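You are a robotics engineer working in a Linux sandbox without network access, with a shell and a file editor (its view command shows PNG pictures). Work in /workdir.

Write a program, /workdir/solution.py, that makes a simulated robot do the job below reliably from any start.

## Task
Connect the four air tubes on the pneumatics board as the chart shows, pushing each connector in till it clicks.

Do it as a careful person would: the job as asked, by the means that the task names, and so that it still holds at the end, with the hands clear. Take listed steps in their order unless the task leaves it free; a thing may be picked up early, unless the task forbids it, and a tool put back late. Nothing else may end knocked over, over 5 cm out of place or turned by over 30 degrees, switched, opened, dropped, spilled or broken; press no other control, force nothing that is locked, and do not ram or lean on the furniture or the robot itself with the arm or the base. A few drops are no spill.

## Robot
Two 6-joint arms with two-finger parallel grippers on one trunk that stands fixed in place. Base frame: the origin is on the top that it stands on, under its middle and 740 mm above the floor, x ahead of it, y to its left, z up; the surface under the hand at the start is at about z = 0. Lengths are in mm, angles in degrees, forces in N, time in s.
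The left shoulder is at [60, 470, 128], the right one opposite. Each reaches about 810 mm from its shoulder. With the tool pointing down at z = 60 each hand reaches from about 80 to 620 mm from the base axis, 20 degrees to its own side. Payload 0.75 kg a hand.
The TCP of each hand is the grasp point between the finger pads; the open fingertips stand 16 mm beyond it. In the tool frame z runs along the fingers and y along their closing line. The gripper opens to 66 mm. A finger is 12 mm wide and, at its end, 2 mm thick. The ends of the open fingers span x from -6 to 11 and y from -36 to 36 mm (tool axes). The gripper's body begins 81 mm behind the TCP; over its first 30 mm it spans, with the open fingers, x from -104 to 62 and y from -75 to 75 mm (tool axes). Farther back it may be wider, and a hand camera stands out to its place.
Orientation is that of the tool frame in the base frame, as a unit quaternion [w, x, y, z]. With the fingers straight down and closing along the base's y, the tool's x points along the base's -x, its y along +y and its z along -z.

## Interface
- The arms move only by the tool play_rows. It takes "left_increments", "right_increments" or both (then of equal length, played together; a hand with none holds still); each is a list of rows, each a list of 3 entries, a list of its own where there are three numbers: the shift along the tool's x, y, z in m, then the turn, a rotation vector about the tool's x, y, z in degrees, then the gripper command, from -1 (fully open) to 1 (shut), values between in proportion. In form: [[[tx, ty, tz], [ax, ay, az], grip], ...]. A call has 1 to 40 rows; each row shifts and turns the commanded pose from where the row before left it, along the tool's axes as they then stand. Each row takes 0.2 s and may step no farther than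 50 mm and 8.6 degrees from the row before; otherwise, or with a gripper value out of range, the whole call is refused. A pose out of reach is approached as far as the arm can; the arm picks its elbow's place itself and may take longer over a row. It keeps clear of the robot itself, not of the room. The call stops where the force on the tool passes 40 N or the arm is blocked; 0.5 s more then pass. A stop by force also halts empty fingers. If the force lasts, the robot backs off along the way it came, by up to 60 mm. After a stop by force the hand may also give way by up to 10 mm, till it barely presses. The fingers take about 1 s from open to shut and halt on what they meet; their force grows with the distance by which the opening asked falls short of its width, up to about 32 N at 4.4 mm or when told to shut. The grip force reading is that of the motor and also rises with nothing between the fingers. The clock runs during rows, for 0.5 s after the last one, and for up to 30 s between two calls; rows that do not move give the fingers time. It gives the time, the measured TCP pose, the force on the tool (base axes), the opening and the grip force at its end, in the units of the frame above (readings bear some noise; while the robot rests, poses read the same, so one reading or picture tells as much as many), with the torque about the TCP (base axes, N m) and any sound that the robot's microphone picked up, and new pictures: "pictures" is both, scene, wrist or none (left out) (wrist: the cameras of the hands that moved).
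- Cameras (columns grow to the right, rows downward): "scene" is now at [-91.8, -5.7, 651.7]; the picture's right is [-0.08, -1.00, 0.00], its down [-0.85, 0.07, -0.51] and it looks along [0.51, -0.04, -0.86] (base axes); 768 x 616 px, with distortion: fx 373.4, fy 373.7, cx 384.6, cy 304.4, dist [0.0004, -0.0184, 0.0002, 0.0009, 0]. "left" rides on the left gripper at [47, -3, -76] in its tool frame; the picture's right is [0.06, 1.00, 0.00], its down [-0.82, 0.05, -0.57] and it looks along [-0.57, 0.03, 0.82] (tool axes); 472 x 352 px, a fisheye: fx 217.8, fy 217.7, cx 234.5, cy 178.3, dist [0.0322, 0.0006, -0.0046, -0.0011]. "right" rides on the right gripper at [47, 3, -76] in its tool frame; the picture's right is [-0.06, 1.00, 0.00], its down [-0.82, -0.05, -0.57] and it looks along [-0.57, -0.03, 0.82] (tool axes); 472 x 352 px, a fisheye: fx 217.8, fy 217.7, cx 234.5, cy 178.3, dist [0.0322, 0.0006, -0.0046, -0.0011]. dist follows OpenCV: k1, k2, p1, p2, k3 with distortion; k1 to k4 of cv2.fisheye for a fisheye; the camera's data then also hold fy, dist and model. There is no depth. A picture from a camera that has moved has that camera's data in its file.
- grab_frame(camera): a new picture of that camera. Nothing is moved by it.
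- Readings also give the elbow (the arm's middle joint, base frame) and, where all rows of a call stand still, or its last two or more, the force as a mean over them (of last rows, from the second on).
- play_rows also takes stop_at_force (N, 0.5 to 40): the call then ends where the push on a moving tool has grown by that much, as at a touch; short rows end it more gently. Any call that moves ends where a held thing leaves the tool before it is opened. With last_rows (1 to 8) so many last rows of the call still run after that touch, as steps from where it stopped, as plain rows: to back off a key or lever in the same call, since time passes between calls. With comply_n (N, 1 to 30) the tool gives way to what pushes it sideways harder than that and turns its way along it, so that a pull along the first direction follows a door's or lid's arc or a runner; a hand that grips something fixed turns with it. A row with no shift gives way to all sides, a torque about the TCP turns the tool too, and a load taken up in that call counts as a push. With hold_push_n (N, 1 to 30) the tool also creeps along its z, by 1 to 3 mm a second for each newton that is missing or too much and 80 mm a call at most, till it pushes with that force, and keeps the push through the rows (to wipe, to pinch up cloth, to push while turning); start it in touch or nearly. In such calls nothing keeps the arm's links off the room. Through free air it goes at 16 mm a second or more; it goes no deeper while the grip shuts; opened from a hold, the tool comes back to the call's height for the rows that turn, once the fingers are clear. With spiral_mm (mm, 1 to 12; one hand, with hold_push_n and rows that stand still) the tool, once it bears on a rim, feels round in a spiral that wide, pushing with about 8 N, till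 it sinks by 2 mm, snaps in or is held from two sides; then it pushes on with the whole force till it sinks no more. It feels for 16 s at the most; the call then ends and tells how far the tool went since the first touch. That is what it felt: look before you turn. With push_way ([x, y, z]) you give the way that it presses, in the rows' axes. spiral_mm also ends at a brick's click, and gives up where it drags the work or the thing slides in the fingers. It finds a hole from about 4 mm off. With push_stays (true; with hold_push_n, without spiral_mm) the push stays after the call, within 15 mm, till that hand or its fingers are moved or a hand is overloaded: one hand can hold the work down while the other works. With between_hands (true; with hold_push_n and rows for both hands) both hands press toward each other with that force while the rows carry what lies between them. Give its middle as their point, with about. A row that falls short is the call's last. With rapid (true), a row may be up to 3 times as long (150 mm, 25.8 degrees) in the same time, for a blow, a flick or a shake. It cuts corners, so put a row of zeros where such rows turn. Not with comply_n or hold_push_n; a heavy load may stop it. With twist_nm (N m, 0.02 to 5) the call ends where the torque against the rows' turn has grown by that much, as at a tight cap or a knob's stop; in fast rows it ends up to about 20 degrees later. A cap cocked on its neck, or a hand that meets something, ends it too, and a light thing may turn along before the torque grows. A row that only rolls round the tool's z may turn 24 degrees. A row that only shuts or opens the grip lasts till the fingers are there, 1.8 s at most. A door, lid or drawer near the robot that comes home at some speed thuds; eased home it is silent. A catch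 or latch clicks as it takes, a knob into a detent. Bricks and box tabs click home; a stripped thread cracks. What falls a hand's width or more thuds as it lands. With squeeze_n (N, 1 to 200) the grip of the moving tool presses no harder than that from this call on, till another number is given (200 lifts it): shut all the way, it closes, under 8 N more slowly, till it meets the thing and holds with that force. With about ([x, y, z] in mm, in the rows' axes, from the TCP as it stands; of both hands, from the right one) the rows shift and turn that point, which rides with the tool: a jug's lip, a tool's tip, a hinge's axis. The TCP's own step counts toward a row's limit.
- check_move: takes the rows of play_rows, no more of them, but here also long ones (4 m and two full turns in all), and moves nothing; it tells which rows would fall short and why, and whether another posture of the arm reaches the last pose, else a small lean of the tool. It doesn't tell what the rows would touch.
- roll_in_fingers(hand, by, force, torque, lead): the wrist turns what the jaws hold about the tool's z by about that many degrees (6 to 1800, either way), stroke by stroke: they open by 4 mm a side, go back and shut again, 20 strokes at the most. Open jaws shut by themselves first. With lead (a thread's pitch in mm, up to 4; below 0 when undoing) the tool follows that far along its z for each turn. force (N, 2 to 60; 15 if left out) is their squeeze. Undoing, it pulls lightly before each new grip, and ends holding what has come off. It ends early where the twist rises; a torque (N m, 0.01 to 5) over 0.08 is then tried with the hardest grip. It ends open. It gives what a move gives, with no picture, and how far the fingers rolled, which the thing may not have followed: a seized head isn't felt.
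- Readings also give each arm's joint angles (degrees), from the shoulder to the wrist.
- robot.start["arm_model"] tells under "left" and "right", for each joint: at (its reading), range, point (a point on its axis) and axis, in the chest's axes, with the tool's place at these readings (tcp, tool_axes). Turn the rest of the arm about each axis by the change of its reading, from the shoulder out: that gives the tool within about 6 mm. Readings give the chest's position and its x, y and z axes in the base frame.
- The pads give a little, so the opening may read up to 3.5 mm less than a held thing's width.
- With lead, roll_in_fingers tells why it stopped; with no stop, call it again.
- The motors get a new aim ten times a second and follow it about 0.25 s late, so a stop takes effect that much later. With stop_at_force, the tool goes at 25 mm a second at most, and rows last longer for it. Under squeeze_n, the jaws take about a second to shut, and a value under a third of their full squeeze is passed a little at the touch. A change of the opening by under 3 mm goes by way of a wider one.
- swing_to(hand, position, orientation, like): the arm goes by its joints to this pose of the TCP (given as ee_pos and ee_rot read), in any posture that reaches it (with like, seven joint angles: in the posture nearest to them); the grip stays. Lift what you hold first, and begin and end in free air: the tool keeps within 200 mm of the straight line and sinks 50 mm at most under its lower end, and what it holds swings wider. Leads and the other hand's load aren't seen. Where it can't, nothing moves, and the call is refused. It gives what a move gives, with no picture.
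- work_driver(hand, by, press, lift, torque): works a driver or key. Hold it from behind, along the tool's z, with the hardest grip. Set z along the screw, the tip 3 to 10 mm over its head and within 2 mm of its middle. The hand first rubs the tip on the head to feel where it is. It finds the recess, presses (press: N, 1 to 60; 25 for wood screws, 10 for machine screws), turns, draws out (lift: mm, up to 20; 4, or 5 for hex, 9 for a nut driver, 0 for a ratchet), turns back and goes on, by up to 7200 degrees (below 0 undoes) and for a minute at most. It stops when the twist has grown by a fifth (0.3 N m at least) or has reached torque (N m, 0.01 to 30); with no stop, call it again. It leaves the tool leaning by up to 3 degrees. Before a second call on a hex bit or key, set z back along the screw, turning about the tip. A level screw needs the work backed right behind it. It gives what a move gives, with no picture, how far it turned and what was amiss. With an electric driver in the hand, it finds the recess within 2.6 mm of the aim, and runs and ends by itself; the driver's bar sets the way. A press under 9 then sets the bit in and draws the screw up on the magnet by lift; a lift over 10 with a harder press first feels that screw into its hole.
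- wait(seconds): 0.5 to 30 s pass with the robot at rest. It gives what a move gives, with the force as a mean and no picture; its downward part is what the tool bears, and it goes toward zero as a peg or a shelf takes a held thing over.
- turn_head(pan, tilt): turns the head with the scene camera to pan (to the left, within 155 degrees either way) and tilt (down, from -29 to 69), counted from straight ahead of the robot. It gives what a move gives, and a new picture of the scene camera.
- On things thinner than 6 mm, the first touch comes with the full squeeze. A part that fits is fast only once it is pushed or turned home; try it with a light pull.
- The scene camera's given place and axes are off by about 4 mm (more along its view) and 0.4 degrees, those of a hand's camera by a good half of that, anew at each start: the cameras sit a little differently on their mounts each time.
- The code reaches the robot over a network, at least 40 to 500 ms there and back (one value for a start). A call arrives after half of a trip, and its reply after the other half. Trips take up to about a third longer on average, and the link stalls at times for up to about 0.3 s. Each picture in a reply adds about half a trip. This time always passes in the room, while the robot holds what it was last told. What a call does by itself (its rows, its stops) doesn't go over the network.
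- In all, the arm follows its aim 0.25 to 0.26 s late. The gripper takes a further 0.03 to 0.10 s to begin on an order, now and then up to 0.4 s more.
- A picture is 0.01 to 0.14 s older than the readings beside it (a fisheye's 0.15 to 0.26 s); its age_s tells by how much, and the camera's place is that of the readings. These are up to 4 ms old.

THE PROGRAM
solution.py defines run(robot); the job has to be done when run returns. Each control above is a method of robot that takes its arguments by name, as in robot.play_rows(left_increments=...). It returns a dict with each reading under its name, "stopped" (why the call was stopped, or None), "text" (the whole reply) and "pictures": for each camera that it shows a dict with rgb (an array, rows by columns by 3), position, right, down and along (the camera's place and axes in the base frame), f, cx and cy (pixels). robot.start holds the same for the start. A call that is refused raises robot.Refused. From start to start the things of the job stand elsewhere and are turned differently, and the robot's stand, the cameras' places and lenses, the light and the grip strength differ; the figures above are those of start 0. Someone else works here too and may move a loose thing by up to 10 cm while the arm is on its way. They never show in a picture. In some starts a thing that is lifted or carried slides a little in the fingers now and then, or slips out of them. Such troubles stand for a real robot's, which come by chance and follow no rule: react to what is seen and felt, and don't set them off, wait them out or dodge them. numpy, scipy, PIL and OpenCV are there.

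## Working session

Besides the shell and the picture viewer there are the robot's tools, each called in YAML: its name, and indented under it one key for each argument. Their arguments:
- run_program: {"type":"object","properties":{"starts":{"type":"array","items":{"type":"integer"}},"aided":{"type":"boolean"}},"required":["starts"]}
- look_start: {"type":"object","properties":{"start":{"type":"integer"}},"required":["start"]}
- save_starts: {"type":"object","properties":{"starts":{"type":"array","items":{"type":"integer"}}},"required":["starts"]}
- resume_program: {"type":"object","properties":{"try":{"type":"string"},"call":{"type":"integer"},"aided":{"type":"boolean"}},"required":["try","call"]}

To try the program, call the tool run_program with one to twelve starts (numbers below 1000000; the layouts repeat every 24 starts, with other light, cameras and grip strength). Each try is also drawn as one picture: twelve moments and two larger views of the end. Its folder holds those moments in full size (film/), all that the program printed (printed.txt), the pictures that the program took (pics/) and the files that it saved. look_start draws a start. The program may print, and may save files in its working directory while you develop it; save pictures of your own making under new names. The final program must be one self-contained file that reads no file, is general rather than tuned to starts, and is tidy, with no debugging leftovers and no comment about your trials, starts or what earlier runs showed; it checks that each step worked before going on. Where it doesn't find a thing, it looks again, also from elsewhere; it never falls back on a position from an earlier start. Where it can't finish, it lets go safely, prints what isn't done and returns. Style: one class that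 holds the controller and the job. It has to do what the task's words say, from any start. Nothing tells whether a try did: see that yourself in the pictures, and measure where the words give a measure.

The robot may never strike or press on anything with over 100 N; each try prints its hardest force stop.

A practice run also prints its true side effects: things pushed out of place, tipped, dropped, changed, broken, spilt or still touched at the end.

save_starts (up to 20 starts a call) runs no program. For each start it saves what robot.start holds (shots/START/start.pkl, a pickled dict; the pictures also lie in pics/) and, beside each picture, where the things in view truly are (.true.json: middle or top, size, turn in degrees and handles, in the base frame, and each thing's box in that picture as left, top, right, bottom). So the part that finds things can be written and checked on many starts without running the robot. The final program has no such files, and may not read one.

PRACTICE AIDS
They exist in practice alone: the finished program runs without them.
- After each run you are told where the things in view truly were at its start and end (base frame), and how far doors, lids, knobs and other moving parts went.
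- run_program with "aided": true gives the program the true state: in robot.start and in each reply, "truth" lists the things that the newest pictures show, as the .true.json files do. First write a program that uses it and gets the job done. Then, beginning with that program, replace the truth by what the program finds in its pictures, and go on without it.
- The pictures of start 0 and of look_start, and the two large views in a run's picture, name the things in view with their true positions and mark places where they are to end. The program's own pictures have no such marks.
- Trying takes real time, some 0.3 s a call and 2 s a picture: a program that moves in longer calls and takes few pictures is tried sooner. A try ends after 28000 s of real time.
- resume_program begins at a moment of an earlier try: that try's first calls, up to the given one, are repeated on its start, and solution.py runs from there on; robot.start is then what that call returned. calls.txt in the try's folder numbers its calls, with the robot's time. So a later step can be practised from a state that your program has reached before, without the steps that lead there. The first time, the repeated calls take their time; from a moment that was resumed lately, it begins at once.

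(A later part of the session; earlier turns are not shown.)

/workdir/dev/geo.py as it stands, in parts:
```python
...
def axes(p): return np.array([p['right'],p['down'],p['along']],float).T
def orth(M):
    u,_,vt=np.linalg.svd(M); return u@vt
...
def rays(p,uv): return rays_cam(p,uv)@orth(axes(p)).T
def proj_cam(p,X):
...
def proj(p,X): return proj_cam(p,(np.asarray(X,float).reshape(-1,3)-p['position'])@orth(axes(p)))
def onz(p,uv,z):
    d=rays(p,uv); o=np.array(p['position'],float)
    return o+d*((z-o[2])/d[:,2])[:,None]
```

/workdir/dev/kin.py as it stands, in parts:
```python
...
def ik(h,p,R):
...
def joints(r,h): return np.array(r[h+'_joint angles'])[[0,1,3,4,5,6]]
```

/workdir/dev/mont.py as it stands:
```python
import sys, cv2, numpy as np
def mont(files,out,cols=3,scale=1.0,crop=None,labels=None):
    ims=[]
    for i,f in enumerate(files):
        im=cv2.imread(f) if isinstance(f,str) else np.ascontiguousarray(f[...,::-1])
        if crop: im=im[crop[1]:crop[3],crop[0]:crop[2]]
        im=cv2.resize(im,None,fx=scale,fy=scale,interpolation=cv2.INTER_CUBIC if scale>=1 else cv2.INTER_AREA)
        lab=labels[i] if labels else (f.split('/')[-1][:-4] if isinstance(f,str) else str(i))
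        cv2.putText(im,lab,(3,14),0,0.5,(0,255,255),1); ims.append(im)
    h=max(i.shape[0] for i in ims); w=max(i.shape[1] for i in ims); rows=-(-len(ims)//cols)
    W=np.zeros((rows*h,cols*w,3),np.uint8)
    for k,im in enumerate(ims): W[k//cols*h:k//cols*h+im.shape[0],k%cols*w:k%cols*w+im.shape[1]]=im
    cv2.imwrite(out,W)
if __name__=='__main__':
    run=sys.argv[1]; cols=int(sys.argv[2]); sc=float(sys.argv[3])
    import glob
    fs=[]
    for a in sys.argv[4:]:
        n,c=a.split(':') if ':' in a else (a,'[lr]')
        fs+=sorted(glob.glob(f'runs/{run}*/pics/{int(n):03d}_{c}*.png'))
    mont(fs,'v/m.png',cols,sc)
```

```bash
cd /workdir; python3 -c "
import sys; sys.path.insert(0,'dev')
from kin import *
import pickle
np.set_printoptions(suppress=True,linewidth=200)
for s in (0,1,10):
  L=pickle.load(open(f'runs/006_start{s}/log.pkl','rb'))
  k0=set(L[1][2])
  for i,(tag,cmd,r) in enumerate(L[1:]):
    ex=[k for k in r if k not in k0 and 'joints allow' not in k]
    if ex or r['stopped']: print(s,i+1,r['stopped'],{k:r[k] for k in ex},joints(r,'right'),ik('right',*cmd['right']).round(0), joints(L[i][2],'right'))
"
```

```text
0 2 stopped in row 5 (right hand): the arm was blocked (upper arm on something outside); the commanded pose is now the measured one {'the right upper arm leant on something, up to 40 N': '', 'hardest press of base, trunk or arm so far': '39 N', 'stops so far': 1, 'stopped in row 5 (right hand)': 'the arm was blocked (upper arm on something outside); the commanded pose is now the measured one'} [ 26.3 -34.8 135.3 -17.2  57.4  31.8] [ 35. -40. 145. -35.  46.  50.] [ 19.2 -26.6 121.5  -3.2  75.6  19.4]
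0 3 None {'the right upper arm leant on something, up to 5 N': '', 'hardest press of base, trunk or arm so far': '39 N', 'stops so far': 1} [ 33.8 -27.3 130.2 -18.4  68.3  27.9] [ 42. -30. 140. -34.  58.  44.] [ 26.3 -34.8 135.3 -17.2  57.4  31.8]
0 4 None {'hardest press of base, trunk or arm so far': '39 N', 'stops so far': 1} [ 29.5 -23.1 134.8 -14.2  48.4  29.2] [ 34. -24. 144. -36.  35.  49.] [ 33.8 -27.3 130.2 -18.4  68.3  27.9]
0 5 None {'hardest press of base, trunk or arm so far': '39 N', 'stops so far': 1} [ 33.8 -14.7 133.3  -6.6  59.5  26.1] [ 38. -14. 140. -22.  45.  39.] [ 29.5 -23.1 134.8 -14.2  48.4  29.2]
0 6 None {'hardest press of base, trunk or arm so far': '39 N', 'stops so far': 1} [ 13.4 -21.2 145.3  46.   34.6 -38.8] [ 15. -19. 151.  72.  21. -73.] [ 33.8 -14.7 133.3  -6.6  59.5  26.1]
0 7 None {'hardest press of base, trunk or arm so far': '39 N', 'stops so far': 1} [ 18.1 -11.8 125.   23.6  60.9   4.8] [ 22. -15. 132.  19.  45.   3.] [ 13.4 -21.2 145.3  46.   34.6 -38.8]
0 8 None {'hardest press of base, trunk or arm so far': '39 N', 'stops so far': 1} [ 43.1  -0.4 124.3 -20.9  53.6  44.4] [ 47.   1. 129. -41.  45.  63.] [ 18.1 -11.8 125.   23.6  60.9   4.8]
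0 9 None {'hardest press of base, trunk or arm so far': '39 N', 'stops so far': 1} [ 26.3 -10.4 116.5  19.4  66.2   4.2] [ 32. -16. 125.  12.  51.   6.] [ 43.1  -0.4 124.3 -20.9  53.6  44.4]
0 10 None {'hardest press of base, trunk or arm so far': '39 N', 'stops so far': 1} [ 29.9  -8.  119.   21.2  63.5   0.3] [ 35. -11. 127.  13.  48.   2.] [ 26.3 -10.4 116.5  19.4  66.2   4.2]
0 11 None {'hardest press of base, trunk or arm so far': '39 N', 'stops so far': 1} [ 54.4   0.  106.6 -25.9  75.8  71.9] [ 61.  -1. 115. -41.  69.  87.] [ 29.9  -8.  119.   21.2  63.5   0.3]
0 12 None {'hardest press of base, trunk or arm so far': '39 N', 'stops so far': 1} [ 57.4 -21.1 124.1 -13.3  52.1  42.3] [ 67. -22. 135. -37.  43.  63.] [ 54.4   0.  106.6 -25.9  75.8  71.9]
0 13 None {'hardest press of base, trunk or arm so far': '39 N', 'stops so far': 1} [ 53.8 -11.1 134.6  -1.   28.3  41.7] [ 57.  -6. 141. -47.  16.  82.] [ 57.4 -21.1 124.1 -13.3  52.1  42.3]
0 14 None {'hardest press of base, trunk or arm so far': '39 N', 'stops so far': 1} [ 53.6  -8.2 117.6   2.8  55.   31.4] [ 60.  -8. 126. -16.  42.  45.] [ 53.8 -11.1 134.6  -1.   28.3  41.7]
0 15 None {'hardest press of base, trunk or arm so far': '39 N', 'stops so far': 1} [ 55.1 -15.7 124.8   6.1  38.3  28.9] [ 63. -15. 134. -22.  24.  51.] [ 53.6  -8.2 117.6   2.8  55.   31.4]
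0 16 None {'hardest press of base, trunk or arm so far': '39 N', 'stops so far': 1} [ 46.3   6.4 108.4  15.3  52.4  25.6] [ 50.   6. 114.   2.  39.  32.] [ 55.1 -15.7 124.8   6.1  38.3  28.9]
0 17 None {'hardest press of base, trunk or arm so far': '39 N', 'stops so far': 1} [ 64.   13.9  80.9 -10.2  94.   84. ] [ 71.  13.  92. -22.  84.  94.] [ 46.3   6.4 108.4  15.3  52.4  25.6]
0 18 None {'hardest press of base, trunk or arm so far': '39 N', 'stops so far': 1} [55.3 27.6 76.4 -1.5 86.5 64.9] [ 59.  26.  84. -13.  75.  72.] [ 64.   13.9  80.9 -10.2  94.   84. ]
0 19 None {'hardest press of base, trunk or arm so far': '39 N', 'stops so far': 1} [59.8 13.6 99.9 -2.9 53.6 61.3] [ 65.  14. 108. -22.  42.  75.] [55.3 27.6 76.4 -1.5 86.5 64.9]
0 20 None {'hardest press of base, trunk or arm so far': '39 N', 'stops so far': 1} [57.4 11.8 99.4 -2.2 46.2 47.3] [ 62.  11. 106. -24.  35.  63.] [59.8 13.6 99.9 -2.9 53.6 61.3]
0 21 None {'hardest press of base, trunk or arm so far': '39 N', 'stops so far': 1} [ 71.5  37.1  55.6 -27.7 104.3  94.8] [ 76.  36.  67. -39.  96. 106.] [57.4 11.8 99.4 -2.2 46.2 47.3]
0 22 None {'hardest press of base, trunk or arm so far': '39 N', 'stops so far': 1} [ 72.8  27.8  79.6 -23.5  72.4 100.9] [ 77.  29.  88. -39.  65. 113.] [ 71.5  37.1  55.6 -27.7 104.3  94.8]
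0 23 None {'hardest press of base, trunk or arm so far': '39 N', 'stops so far': 1} [ 72.8  32.5  62.3 -18.7  89.4  91. ] [ 78.  32.  73. -32.  80. 100.] [ 72.8  27.8  79.6 -23.5  72.4 100.9]
0 24 None {'hardest press of base, trunk or arm so far': '39 N', 'stops so far': 1} [63.4 40.7 38.5 -8.4 98.7 65.8] [ 69.  34.  57. -21.  84.  72.] [ 72.8  32.5  62.3 -18.7  89.4  91. ]
0 25 None {'right hand out of reach, approached as far as the arm can': 'row 4 (row 4: the arm is stretched; short by 9.0 mm and 3.0 degrees)', 'hardest press of base, trunk or arm so far': '39 N', 'stops so far': 1} [ 66.   57.7  17.1  -8.  114.6  86.2] [ 71.  54.  35. -18. 101. 100.] [63.4 40.7 38.5 -8.4 98.7 65.8]
0 26 None {'hardest press of base, trunk or arm so far': '39 N', 'stops so far': 1} [ 67.5  22.1  75.6 -10.7  55.   56.6] [ 75.  26.  81. -34.  52.  80.] [ 66.   57.7  17.1  -8.  114.6  86.2]
0 27 None {'hardest press of base, trunk or arm so far': '39 N', 'stops so far': 1} [ 66.   43.6  36.4 -14.4  84.5  56.8] [ 72.  44.  48. -30.  77.  73.] [ 67.5  22.1  75.6 -10.7  55.   56.6]
0 28 None {'hardest press of base, trunk or arm so far': '39 N', 'stops so far': 1} [ 61.   31.6  48.8 -13.1  83.6  52.2] [ 70.  28.  64. -30.  76.  71.] [ 66.   43.6  36.4 -14.4  84.5  56.8]
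0 29 None {'hardest press of base, trunk or arm so far': '39 N', 'stops so far': 1} [ 12.1  12.3  65.7   6.9 114.2   7.6] [ 22. -11.  95.   0.  97.  22.] [ 61.   31.6  48.8 -13.1  83.6  52.2]
0 30 None {'hardest press of base, trunk or arm so far': '39 N', 'stops so far': 1} [ 12.1  12.3  65.5   6.9 114.2   7.6] [ 22. -11.  95.   0.  97.  22.] [ 12.1  12.3  65.7   6.9 114.2   7.6]
0 31 None {'hardest press of base, trunk or arm so far': '39 N', 'stops so far': 1} [ 12.1  12.4  65.5   6.9 114.2   7.6] [ 22. -11.  95.   0.  97.  22.] [ 12.1  12.3  65.5   6.9 114.2   7.6]
0 32 None {'hardest press of base, trunk or arm so far': '39 N', 'stops so far': 1} [ 12.1  12.4  65.4   6.9 114.2   7.6] [ 22. -11.  95.   0.  97.  22.] [ 12.1  12.4  65.5   6.9 114.2   7.6]
0 33 None {'hardest press of base, trunk or arm so far': '39 N', 'stops so far': 1} [ 12.1  12.4  65.4   6.9 114.2   7.6] [ 22. -11.  95.   0.  97.  22.] [ 12.1  12.4  65.4   6.9 114.2   7.6]
0 34 None {'hardest press of base, trunk or arm so far': '39 N', 'stops so far': 1} [ 12.1  12.4  65.3   6.6 114.3   7.6] [ 22. -11.  95.   0.  97.  22.] [ 12.1  12.4  65.4   6.9 114.2   7.6]
0 35 None {'hardest press of base, trunk or arm so far': '39 N', 'stops so far': 1} [ 12.1  12.4  65.3   6.6 114.3   7.6] [ 22. -11.  95.   0.  97.  22.] [ 12.1  12.4  65.3   6.6 114.3   7.6]
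0 36 None {'hardest press of base, trunk or arm so far': '39 N', 'stops so far': 1} [ 12.1  12.5  65.3   6.6 114.3   7.6] [ 22. -11.  95.   0.  97.  22.] [ 12.1  12.4  65.3   6.6 114.3   7.6]
0 37 None {'hardest press of base, trunk or arm so far': '39 N', 'stops so far': 1} [ 12.1  12.5  65.3   6.6 114.3   7.6] [ 22. -11.  95.   0.  97.  22.] [ 12.1  12.5  65.3   6.6 114.3   7.6]
0 38 None {'hardest press of base, trunk or arm so far': '39 N', 'stops so far': 1} [ 12.1  12.5  65.3   6.6 114.3   7.6] [ 22. -11.  95.   0.  97.  22.] [ 12.1  12.5  65.3   6.6 114.3   7.6]
0 39 None {'hardest press of base, trunk or arm so far': '39 N', 'stops so far': 1} [ 12.1  12.5  65.3   6.6 114.3   7.6] [ 22. -11.  95.   0.  97.  22.] [ 12.1  12.5  65.3   6.6 114.3   7.6]
0 40 None {'hardest press of base, trunk or arm so far': '39 N', 'stops so far': 1} [ 12.1  12.5  65.3   6.6 114.3   7.6] [ 22. -11.  95.   0.  97.  22.] [ 12.1  12.5  65.3   6.6 114.3   7.6]
0 41 None {'hardest press of base, trunk or arm so far': '39 N', 'stops so far': 1} [ 12.1  12.5  65.3   6.6 114.3   7.6] [ 22. -11.  95.   0.  97.  22.] [ 12.1  12.5  65.3   6.6 114.3   7.6]
0 42 None {'hardest press of base, trunk or arm so far': '39 N', 'stops so far': 1} [ 12.1  12.5  65.3   6.6 114.3   7.6] [ 22. -11.  95.   0.  97.  22.] [ 12.1  12.5  65.3   6.6 114.3   7.6]
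1 2 stopped in row 4 (right hand): the arm was blocked (upper arm on something outside); the commanded pose is now the measured one {'the right upper arm leant on something, up to 42 N': '', 'hardest press of base, trunk or arm so far': '41 N', 'stops so far': 1, 'stopped in row 4 (right hand)': 'the arm was blocked (upper arm on something outside); the commanded pose is now the measured one'} [ 24.8 -33.  131.9 -13.5  61.8  29.3] [ 35. -40. 145. -35.  46.  50.] [ 18.8 -26.6 121.1  -3.4  76.1  19.6]
1 3 None {'the right upper arm leant on something, up to 5 N': '', 'hardest press of base, trunk or arm so far': '41 N', 'stops so far': 1} [ 31.8 -25.7 126.8 -14.9  72.4  24.7] [ 42. -30. 140. -34.  58.  44.] [ 24.8 -33.  131.9 -13.5  61.8  29.3]
1 4 None {'hardest press of base, trunk or arm so far': '41 N', 'stops so far': 1} [ 28.3 -22.7 132.6  -9.8  53.4  26.5] [ 34. -24. 144. -36.  35.  49.] [ 31.8 -25.7 126.8 -14.9  72.4  24.7]
1 5 None {'hardest press of base, trunk or arm so far': '41 N', 'stops so far': 1} [ 33.3 -14.8 131.2  -3.2  64.4  24.3] [ 38. -14. 140. -22.  45.  39.] [ 28.3 -22.7 132.6  -9.8  53.4  26.5]
1 6 None {'hardest press of base, trunk or arm so far': '41 N', 'stops so far': 1} [ 13.2 -21.5 143.4  42.7  39.6 -32.2] [ 15. -19. 151.  72.  21. -73.] [ 33.3 -14.8 131.2  -3.2  64.4  24.3]
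1 7 None {'hardest press of base, trunk or arm so far': '41 N', 'stops so far': 1} [ 17.3 -10.8 122.9  24.8  65.6   5.8] [ 22. -15. 132.  19.  45.   3.] [ 13.2 -21.5 143.4  42.7  39.6 -32.2]
1 8 None {'hardest press of base, trunk or arm so far': '41 N', 'stops so far': 1} [ 42.4  -0.7 122.5 -15.9  57.5  40.5] [ 47.   1. 129. -41.  45.  63.] [ 17.3 -10.8 122.9  24.8  65.6   5.8]
1 9 None {'hardest press of base, trunk or arm so far': '41 N', 'stops so far': 1} [ 25.1  -9.1 114.   21.2  70.5   4.7] [ 32. -16. 125.  12.  51.   6.] [ 42.4  -0.7 122.5 -15.9  57.5  40.5]
1 10 None {'hardest press of base, trunk or arm so far': '41 N', 'stops so far': 1} [ 28.9  -7.1 116.8  23.1  68.2   0.7] [ 35. -11. 127.  13.  48.   2.] [ 25.1  -9.1 114.   21.2  70.5   4.7]
1 11 None {'hardest press of base, trunk or arm so far': '41 N', 'stops so far': 1} [ 52.5   0.9 103.2 -21.7  78.9  68. ] [ 61.  -1. 115. -41.  69.  87.] [ 28.9  -7.1 116.8  23.1  68.2   0.7]
1 12 None {'hardest press of base, trunk or arm so far': '41 N', 'stops so far': 1} [ 54.9 -20.2 120.2  -7.4  56.4  37.8] [ 67. -22. 135. -37.  43.  63.] [ 52.5   0.9 103.2 -21.7  78.9  68. ]
1 13 None {'hardest press of base, trunk or arm so far': '41 N', 'stops so far': 1} [ 52.6 -11.8 132.2   5.5  33.7  37.7] [ 57.  -6. 141. -47.  16.  82.] [ 54.9 -20.2 120.2  -7.4  56.4  37.8]
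1 14 None {'hardest press of base, trunk or arm so far': '41 N', 'stops so far': 1} [ 52.   -7.7 114.5   7.2  59.4  29.1] [ 60.  -8. 126. -16.  42.  45.] [ 52.6 -11.8 132.2   5.5  33.7  37.7]
1 15 None {'hardest press of base, trunk or arm so far': '41 N', 'stops so far': 1} [ 53.1 -15.4 121.7  11.4  43.3  26.1] [ 63. -15. 134. -22.  24.  51.] [ 52.   -7.7 114.5   7.2  59.4  29.1]
1 16 None {'hardest press of base, trunk or arm so far': '41 N', 'stops so far': 1} [ 45.2   6.7 106.4  19.2  56.9  25. ] [ 50.   6. 114.   2.  39.  32.] [ 53.1 -15.4 121.7  11.4  43.3  26.1]
1 17 None {'hardest press of base, trunk or arm so far': '41 N', 'stops so far': 1} [62.1 15.2 76.5 -6.5 98.  81.6] [ 71.  13.  92. -22.  84.  94.] [ 45.2   6.7 106.4  19.2  56.9  25. ]
1 18 None {'hardest press of base, trunk or arm so far': '41 N', 'stops so far': 1} [54.1 28.  74.   1.9 90.1 63.9] [ 59.  26.  84. -13.  75.  72.] [62.1 15.2 76.5 -6.5 98.  81.6]
1 19 None {'hardest press of base, trunk or arm so far': '41 N', 'stops so far': 1} [58.6 13.1 98.   1.8 56.8 58.9] [ 65.  14. 108. -22.  42.  75.] [54.1 28.  74.   1.9 90.1 63.9]
1 20 None {'hardest press of base, trunk or arm so far': '41 N', 'stops so far': 1} [56.1 12.2 96.5  2.6 50.4 45.5] [ 62.  11. 106. -24.  35.  63.] [58.6 13.1 98.   1.8 56.8 58.9]
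1 21 None {'hardest press of base, trunk or arm so far': '41 N', 'stops so far': 1} [ 70.   38.4  50.  -24.5 108.3  91.7] [ 76.  36.  67. -39.  96. 106.] [56.1 12.2 96.5  2.6 50.4 45.5]
1 22 None {'hardest press of base, trunk or arm so far': '41 N', 'stops so far': 1} [ 71.5  27.7  76.1 -18.5  76.   97.7] [ 77.  29.  88. -39.  65. 113.] [ 70.   38.4  50.  -24.5 108.3  91.7]
1 23 None {'hardest press of base, trunk or arm so far': '41 N', 'stops so far': 1} [ 71.5  33.2  57.7 -14.7  93.2  88.7] [ 78.  32.  73. -32.  80. 100.] [ 71.5  27.7  76.1 -18.5  76.   97.7]
1 24 None {'hardest press of base, trunk or arm so far': '41 N', 'stops so far': 1} [ 61.5  47.2  24.5  -4.6 107.2  65. ] [ 69.  34.  57. -21.  84.  72.] [ 71.5  33.2  57.7 -14.7  93.2  88.7]
1 25 None {'right hand out of reach, approached as far as the arm can': 'row 2 (row 2: the arm is stretched; short by 8.0 mm and 3.0 degrees)', 'hardest press of base, trunk or arm so far': '41 N', 'stops so far': 1} [ 62.9  52.5  17.6  -5.  112.7  73.5] [ 71.  54.  35. -18. 101. 100.] [ 61.5  47.2  24.5  -4.6 107.2  65. ]
1 26 None {'hardest press of base, trunk or arm so far': '41 N', 'stops so far': 1} [60.8 18.1 74.7  4.2 55.2 35.6] [ 75.  26.  81. -34.  52.  80.] [ 62.9  52.5  17.6  -5.  112.7  73.5]
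1 27 None {'hardest press of base, trunk or arm so far': '41 N', 'stops so far': 1} [61.2 40.9 33.1 -5.6 84.2 43.2] [ 72.  44.  48. -30.  77.  73.] [60.8 18.1 74.7  4.2 55.2 35.6]
1 28 None {'hardest press of base, trunk or arm so far': '41 N', 'stops so far': 1} [54.8 32.4 40.6 -3.3 85.4 37.2] [ 70.  28.  64. -30.  76.  71.] [61.2 40.9 33.1 -5.6 84.2 43.2]
1 29 None {'right hand out of reach, approached as far as the arm can': 'row 11 (row 11: the arm is stretched; short by 6.0 mm and 0.0 degrees)', 'hardest press of base, trunk or arm so far': '41 N', 'stops so far': 1} [ 17.2  44.5  17.4  12.7 120.8   6. ] [ 5. -3. 86. -0. 98.  5.] [54.8 32.4 40.6 -3.3 85.4 37.2]
1 30 None {'hardest press of base, trunk or arm so far': '41 N', 'stops so far': 1} [ 17.2  44.5  17.7  12.8 120.7   6. ] [ 5. -3. 86. -0. 98.  5.] [ 17.2  44.5  17.4  12.7 120.8   6. ]
1 31 None {'hardest press of base, trunk or arm so far': '41 N', 'stops so far': 1} [ 17.2  44.5  17.7  12.8 120.7   6. ] [ 5. -3. 86. -0. 98.  5.] [ 17.2  44.5  17.7  12.8 120.7   6. ]
1 32 None {'hardest press of base, trunk or arm so far': '41 N', 'stops so far': 1} [ 17.2  44.5  17.8  12.8 120.7   6. ] [ 5. -3. 86. -0. 98.  5.] [ 17.2  44.5  17.7  12.8 120.7   6. ]
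1 33 None {'hardest press of base, trunk or arm so far': '41 N', 'stops so far': 1} [ 17.2  44.4  17.8  12.8 120.7   6. ] [ 5. -3. 86. -0. 98.  5.] [ 17.2  44.5  17.8  12.8 120.7   6. ]
1 34 None {'hardest press of base, trunk or arm so far': '41 N', 'stops so far': 1} [ 17.2  44.4  17.8  12.8 120.7   6. ] [ 5. -3. 86. -0. 98.  5.] [ 17.2  44.4  17.8  12.8 120.7   6. ]
1 35 None {'hardest press of base, trunk or arm so far': '41 N', 'stops so far': 1} [ 17.1  44.4  17.8  12.8 120.7   6. ] [ 5. -3. 86. -0. 98.  5.] [ 17.2  44.4  17.8  12.8 120.7   6. ]
1 36 None {'hardest press of base, trunk or arm so far': '41 N', 'stops so far': 1} [ 17.1  44.3  17.8  12.8 120.7   6. ] [ 5. -3. 86. -0. 98.  5.] [ 17.1  44.4  17.8  12.8 120.7   6. ]
1 37 None {'hardest press of base, trunk or arm so far': '41 N', 'stops so far': 1} [ 17.1  44.3  17.8  12.8 120.7   6. ] [ 5. -3. 86. -0. 98.  5.] [ 17.1  44.3  17.8  12.8 120.7   6. ]
1 38 None {'hardest press of base, trunk or arm so far': '41 N', 'stops so far': 1} [ 17.1  44.3  17.8  12.8 120.7   6. ] [ 5. -3. 86. -0. 98.  5.] [ 17.1  44.3  17.8  12.8 120.7   6. ]
1 39 None {'hardest press of base, trunk or arm so far': '41 N', 'stops so far': 1} [ 17.1  44.3  17.8  12.8 120.6   6. ] [ 5. -3. 86. -0. 98.  5.] [ 17.1  44.3  17.8  12.8 120.7   6. ]
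1 40 None {'hardest press of base, trunk or arm so far': '41 N', 'stops so far': 1} [ 17.1  44.3  17.8  12.8 120.7   6. ] [ 5. -3. 86. -0. 98.  5.] [ 17.1  44.3  17.8  12.8 120.6   6. ]
1 41 None {'hardest press of base, trunk or arm so far': '41 N', 'stops so far': 1} [ 17.1  44.2  17.8  12.8 120.7   6. ] [ 5. -3. 86. -0. 98.  5.] [ 17.1  44.3  17.8  12.8 120.7   6. ]
1 42 None {'hardest press of base, trunk or arm so far': '41 N', 'stops so far': 1} [ 17.1  44.2  17.8  12.8 120.6   6. ] [ 5. -3. 86. -0. 98.  5.] [ 17.1  44.2  17.8  12.8 120.7   6. ]
```

```bash
cd /workdir; python3 -c "
import sys; sys.path.insert(0,'dev')
from geo import *
from mont import *
import pickle
ims=[]
for i in (0,1,3,10,13,20):
    s=pickle.load(open(f'shots/{i}/start.pkl','rb')); p=s['pictures']['scene']
    X,Y=np.meshgrid(np.arange(800,-300,-2.),np.arange(400,-800,-2.),indexing='ij')
    uv=proj(p,np.c_[X.ravel(),Y.ravel(),np.full(X.size,0.)]).astype(np.float32).reshape(*X.shape,2)
    im=cv2.remap(p['rgb'],uv[...,0],uv[...,1],cv2.INTER_CUBIC)
    for y in (-500,-600,-700,0): cv2.line(im,(int((400-y)/2),0),(int((400-y)/2),550),(255,0,255),1)
    for x in (0,700,-100): cv2.line(im,(0,int((800-x)/2)),(600,int((800-x)/2)),(255,0,255),1)
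    ims.append(im)
mont(ims,'v/m.png',3,0.9)
"
```

```text
(no output)
```

View /workdir/v/m.png

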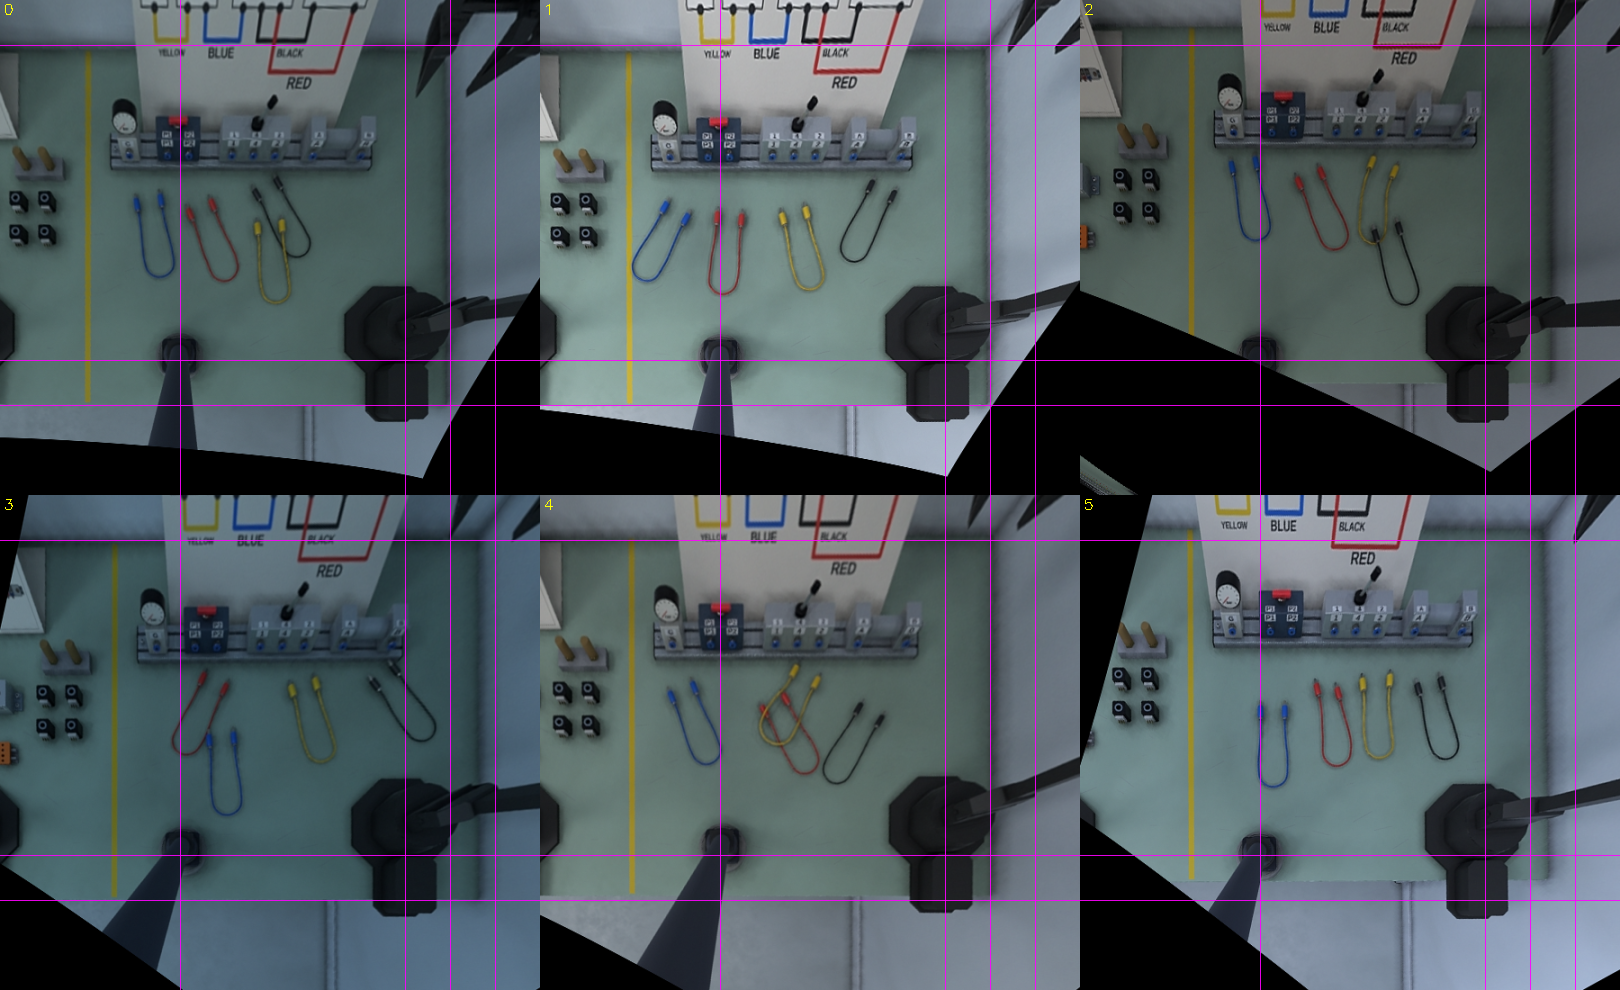

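```bash
cd /workdir; python3 -c "
import sys; sys.path.insert(0,'dev')
from geo import *
from mont import *
import pickle
L=pickle.load(open('runs/006_start10/log.pkl','rb'))
print(L[5][2]['truth'][1], L[5][2]['pictures']['right'].keys())
ims=[l[2]['pictures'][l[0]]['rgb'] for l in L if l[0] in('left','right')]
mont(ims[::3],'v/m.png',4,0.9)
"
```

```text
{'name': 'yellow connector', 'centre': [362.0, -235.0, 7.0], 'size': [13.0, 13.0, 38.0], 'yaw': -74.0, 'tilt': 90, 'foot_top_z': [0.0, 13.0]} dict_keys(['position', 'right', 'down', 'along', 'f', 'cx', 'cy', 'fy', 'dist', 'model', 'age_s', 'rgb'])
```

View /workdir/v/m.png

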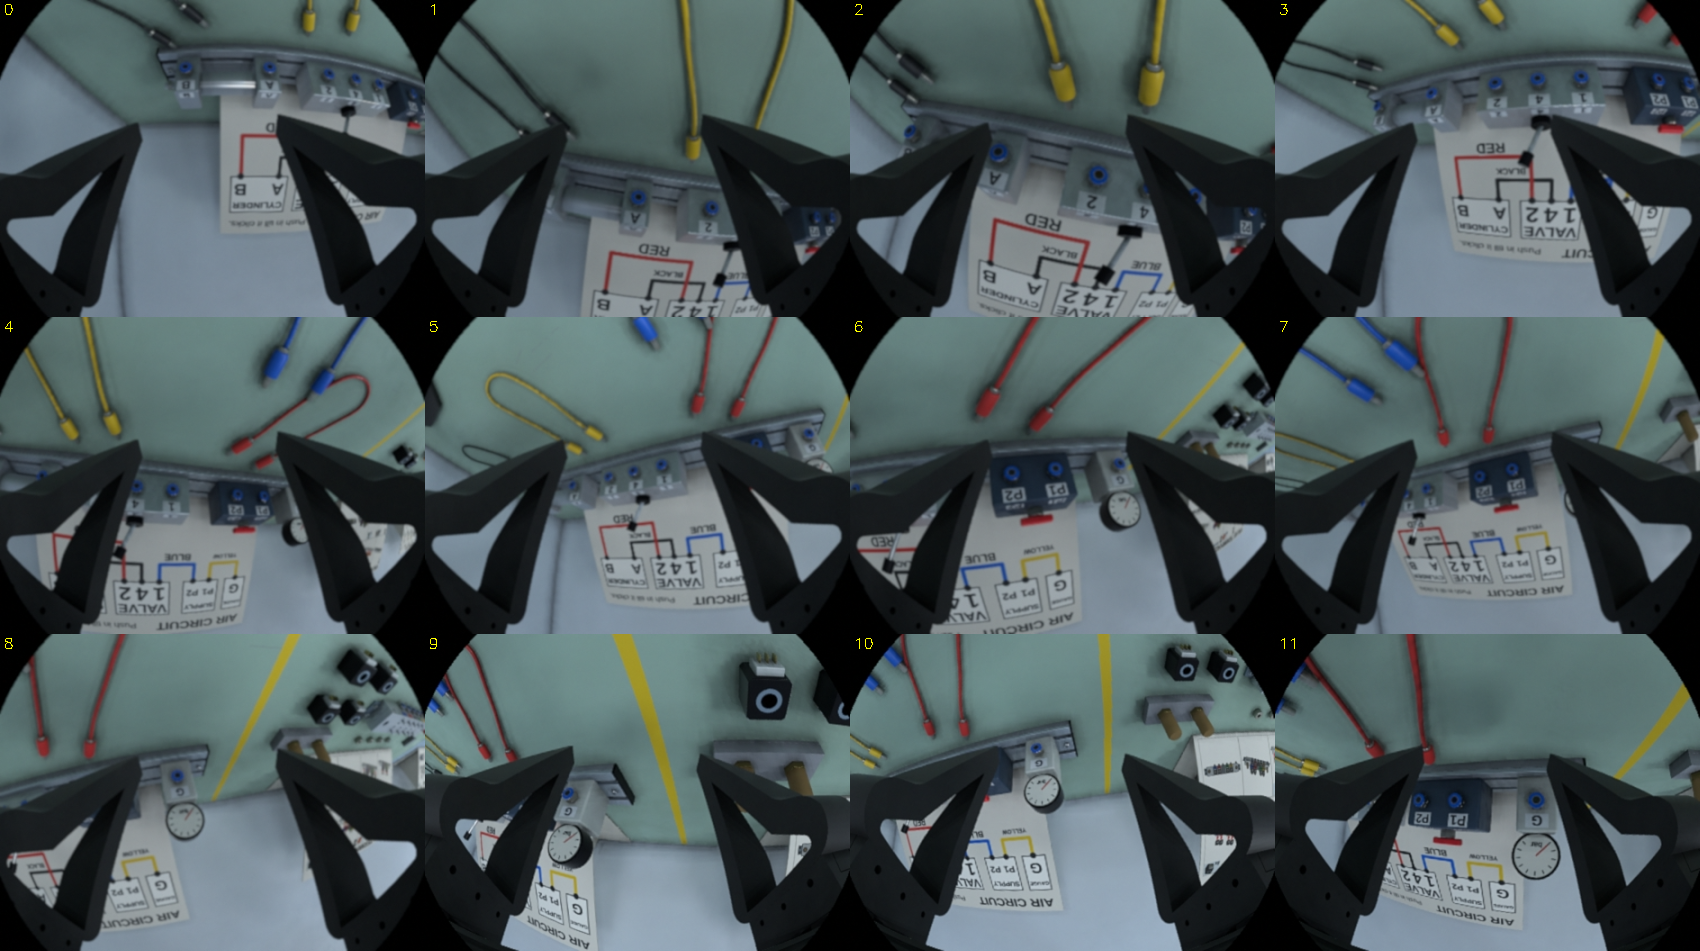

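```bash
cd /workdir; cat > dev/ba1.py <<'EOF'
import sys; sys.path.insert(0,'dev')
from geo import *
from kin import *
from mont import mont
import pickle
from scipy.optimize import least_squares
from scipy import ndimage as ndi
np.set_printoptions(suppress=True,linewidth=200,precision=2)
PY=-np.array([0,80,125,215,260,305,385,485.])
G0={0:(427,107),1:(428,98),10:(432,47)}
def balance(p):
    im=p['rgb'].astype(np.float32); h,w=im.shape[:2]
    uv=np.mgrid[4:w:8,4:h:8].reshape(2,-1).T; d=rays(p,uv); X=onz(p,uv,0)
    ok=(d[:,2]<-0.1)&(X[:,0]<400)&(X[:,0]>100)&(X[:,1]<200)&(X[:,1]>-560)
    c=im[uv[ok,1],uv[ok,0]]; c=c[c.sum(1)>150]; 
    return im*(np.array([100,125,115.])/np.median(c,0)).astype(np.float32)
def scores(im):
    R,G,B=im[...,0],im[...,1],im[...,2]; s=R+G+B+60
    return {'blue':(2*B-R-G)/s,'red':(2*R-G-B)/s,'yellow':(R+G-2*B)/s}
if __name__=='__main__':
  data=[]
  for s in (0,1,10):
    L=pickle.load(open(f'runs/006_start{s}/log.pkl','rb'))
    conn=[(t['name'].split()[0],np.array(t['centre'])*[1,1,0]+[0,0,6.5],np.array([np.cos(np.radians(t['yaw']+90)),np.sin(np.radians(t['yaw']+90)),0])) for t in L[0][2]['truth'] if 'connector' in t['name'] and 'black' not in t['name']]
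    P=[('blue',np.array([G0[s][0],G0[s][1]+y,36.])) for y in PY]+[(c,x-4*a) for c,x,a in conn]
    for tag,cmd,r in L:
        if tag not in('left','right'): continue
        p=r['pictures'][tag]; im=balance(p); sc=scores(im); R0=orth(axes(p))
        X=np.array([x for c,x in P]); D=np.linalg.norm(X-p['position'],axis=1)
        # blob maps at the expected size
        blobs={}
        for c in sc:
            m=(sc[c]>(0.42 if c!='yellow' else 0.35)); m=ndi.binary_fill_holes(m) if c!='blue' else m
            if c=='blue':
                lab,n=ndi.label(~m); sz=np.bincount(lab.ravel()); m=m|(sz[lab]<250)
            dt=ndi.distance_transform_edt(m); mx=(dt==ndi.maximum_filter(dt,9))&(dt>2.5)
            out=[]
            for v,u in zip(*np.nonzero(mx)):
                rr=dt[v,u]; k=max(1,int(rr*0.6))
                o=cv2.morphologyEx(m.astype(np.uint8),cv2.MORPH_OPEN,cv2.getStructuringElement(cv2.MORPH_ELLIPSE,(2*k+1,2*k+1)))
                lab,n=ndi.label(o)
                if lab[v,u]==0: continue
                vv,uu=np.nonzero(lab==lab[v,u])
                if vv.min()<2 or uu.min()<2 or vv.max()>349: continue
                if all(np.hypot(uu.mean()-b[0],vv.mean()-b[1])>3 for b in out): out.append((uu.mean(),vv.mean(),len(uu),rr))
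            blobs[c]=np.array(out).reshape(-1,4)
        tcp=np.array(r[tag+'_ee_pos'])
        def pr(x):
            Dm=Rot.from_rotvec(x[3:],degrees=True).as_matrix()
            return proj_cam(p,(X-(tcp+Dm@(p['position']-tcp)+x[:3]))@(Dm@R0))
        def match(uv,tol):
            out=[]
            for i,(c,_) in enumerate(P):
                b=blobs[c]
                if len(b)==0: continue
                d=np.linalg.norm(b[:,:2]-uv[i],axis=1)+100*((b[:,3]<0.45*6.5*p['f']/D[i])|(b[:,3]>1.5*7*p['f']/D[i])); j=d.argmin()
                if d[j]<tol: out.append((i,j,d[j]))
            return out
        rng=np.random.default_rng(0); best=None
        for k in range(60):
            x=np.r_[rng.normal(0,4,3),rng.normal(0,2.5,3)]*(k>0)
            for tol in (14,8,4):
                M=match(pr(x),tol)
                if len(M)<3: break
                I=[m[0] for m in M]; O=np.array([blobs[P[i][0]][j,:2] for i,j,_ in M])
                x=least_squares(lambda x:np.r_[(pr(x)[I]-O).ravel(),x[:3]/8,x[3:]/4],x,loss='soft_l1',max_nfev=6).x
            M=match(pr(x),3); scv=sum(1-(m[2]/3)**2 for m in M)-0.1*((x[:3]/8)**2).sum()-0.1*((x[3:]/4)**2).sum()
            if best is None or scv>best[0]: best=(scv,x,M)
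            if k>8 and len(best[2])>=6: break
        _,x,M=best
        data.append(dict(s=s,h=tag,p=p,r={k:v for k,v in r.items() if k not in('pictures','truth')},x=x,conn=conn,obs=[(i,blobs[P[i][0]][j,:2]) for i,j,_ in M]))
        print(s,tag,len(M),x,joints(r,tag))
  pickle.dump(data,open('dev/ba1.pkl','wb'))
EOF
time python3 dev/ba1.py > v/o.txt; awk 'NR%3==0' v/o.txt
```

```text
0 right 3 [ 6.84 -3.39 -0.17 -1.76 -0.22 -0.94] [ 29.5 -23.1 134.8 -14.2  48.4  29.2]
0 right 6 [ 3.75 -0.54 -1.4  -1.5   1.29  0.19] [ 18.1 -11.8 125.   23.6  60.9   4.8]
0 right 2 [ 1.28 -1.44 -7.61 -0.27 -2.01  2.7 ] [ 29.9  -8.  119.   21.2  63.5   0.3]
0 right 7 [ 9.88 -3.09 -2.35 -1.35  3.3  -0.64] [ 53.8 -11.1 134.6  -1.   28.3  41.7]
0 right 5 [ 9.44 -2.31 -3.24 -1.9   3.15 -0.08] [ 46.3   6.4 108.4  15.3  52.4  25.6]
0 right 7 [11.75 -5.26 -2.18 -1.77  2.1  -0.67] [59.8 13.6 99.9 -2.9 53.6 61.3]
0 right 7 [13.06 -7.79  1.97 -1.71  0.23 -1.3 ] [ 72.8  27.8  79.6 -23.5  72.4 100.9]
0 right 6 [ 8.27 -9.11 -3.28 -2.97 -1.36 -0.93] [ 66.   57.7  17.1  -8.  114.6  86.2]
0 left 4 [ 1.39  0.42  4.29  3.9  -3.59 -4.92] [ 57.8  -4.3 119.8  -6.7  51.9  20.2]
0 left 3 [11.88 -6.81 -0.04  3.93 -0.13 -1.91] [ 61.2  18.8  97.8 -25.1  59.9  47.7]
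0 left 6 [12.39 -2.59 -1.81  2.64 -1.26 -3.17] [ 63.   22.9  88.9 -19.3  53.7  61.9]
0 left 5 [ 7.69 -6.25 -0.34  3.24 -2.18 -2.99] [ 63.5  21.1  89.2 -18.3  33.7  52.1]
1 right 4 [0.01 5.89 1.52 1.85 0.39 0.07] [ 28.3 -22.7 132.6  -9.8  53.4  26.5]
1 right 3 [ 0.8   3.99  3.37  1.77 -0.46 -1.62] [ 17.3 -10.8 122.9  24.8  65.6   5.8]
1 right 4 [ 0.21  4.39  3.25  1.92 -0.19 -1.29] [ 28.9  -7.1 116.8  23.1  68.2   0.7]
1 right 6 [-5.59  5.93  4.52  1.54  0.01 -1.87] [ 52.6 -11.8 132.2   5.5  33.7  37.7]
1 right 6 [-1.91  6.27  4.35  1.52 -0.51 -1.45] [ 45.2   6.7 106.4  19.2  56.9  25. ]
1 right 5 [-3.6   7.87 -0.63  1.6  -1.89  0.27] [58.6 13.1 98.   1.8 56.8 58.9]
1 right 4 [-3.85  7.55 -2.24  2.02  1.83 -0.77] [ 71.5  27.7  76.1 -18.5  76.   97.7]
1 right 6 [-2.4   6.25 -1.73  1.8   0.73  0.5 ] [ 62.9  52.5  17.6  -5.  112.7  73.5]
1 left 3 [ 4.86  4.52  0.75  0.1   0.16 -0.74] [ 58.1  -4.3 120.   -6.8  51.7  20.5]
1 left 4 [ 0.3  -0.61  1.78 -0.76 -2.16  2.97] [ 61.3  18.9  97.4 -25.2  60.2  47.8]
1 left 6 [ 2.03  0.26  1.7  -0.31 -1.25  1.79] [ 63.   23.   88.6 -19.6  54.2  62.1]
1 left 4 [ 2.64 -3.27 -5.   -0.98 -1.23  0.68] [ 63.4  21.2  88.8 -18.1  34.1  51.9]
10 right 4 [ 4.31 13.08  2.53  1.74 -3.49 -2.35] [ 33.9 -25.6 143.9 -34.8  35.5  47.5]
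10 right 5 [ 5.37  7.36 -5.85 -1.55 -0.4  -3.59] [ 22.2 -15.4 132.   18.9  45.3   3.3]
10 right 4 [ 3.75  8.94 -7.41 -0.2  -2.16 -3.59] [ 35.1 -11.3 126.5  12.7  48.2   2.6]
10 right 4 [ 3.73 16.46  1.9   2.54  2.19  2.26] [ 56.9  -6.  140.6 -46.2  16.   80.6]
10 right 4 [ 3.6  13.07 -5.15  0.78 -1.82 -2.38] [ 50.6   5.6 115.3   1.6  38.4  32.9]
10 right 4 [ 0.86 14.86 -8.96  1.5  -6.02  0.14] [ 64.4  14.8 107.  -22.7  42.8  74.6]
10 right 4 [ 7.02  8.18  1.62  6.41 -1.93 -1.36] [ 76.5  30.5  87.  -39.2  66.  112.9]
10 right 4 [ 6.2   3.56 -7.53  0.98 -4.48 -4.09] [ 70.7  55.8  33.5 -18.2 102.2  98.8]
10 left 4 [-12.39   3.3   -3.29   2.8    0.55   0.86] [ 57.9  -4.2 119.8  -6.2  51.9  19.9]
10 left 1 [ 1.43  5.29 -0.06  2.6   3.51  2.88] [ 61.4  18.8  97.9 -25.   60.1  47.9]
10 left 3 [-0.42  8.93 -2.75  3.43 -1.58  0.21] [ 62.9  22.8  89.1 -19.   53.8  61.4]
10 left 5 [-1.77  8.73 -2.28  4.41 -2.93  0.44] [ 63.5  21.2  88.6 -17.8  34.3  51.5]
real	0m40.086s
user	0m39.695s
sys	0m0.523s
```

```bash
cd /workdir; python3 -c "
import sys; sys.path.insert(0,'dev')
from geo import *
import pickle
s=pickle.load(open('shots/0/start.pkl','rb')); p=s['pictures']['scene']
def f(u,v): return [270+u/4-.375,60+v/4-.375]
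print(onz(p,[f(155,83),f(1008,48)],265))
s=pickle.load(open('shots/1/start.pkl','rb')); p=s['pictures']['scene']
print(onz(p,[[276.5,76],[500,56.5]],265))
U,V=np.meshgrid(np.arange(-220,220,.5),np.arange(300,-10,-.5))
a=np.radians(20)
X=np.c_[(504+V*np.sin(a)).ravel(),(-140-U).ravel(),(V*np.cos(a)).ravel()]
uv=proj(p,X).astype(np.float32).reshape(*U.shape,2)
im=cv2.remap(p['rgb'],uv[...,0],uv[...,1],cv2.INTER_CUBIC)
cv2.imwrite('v/m.png',im[...,::-1])
"
```

```text
[[ 644.87224747   78.28209914  265.        ]
 [ 642.55844351 -333.60844618  265.        ]]
[[ 641.63202771   67.1071434   265.        ]
 [ 643.37616364 -343.00019541  265.        ]]
```

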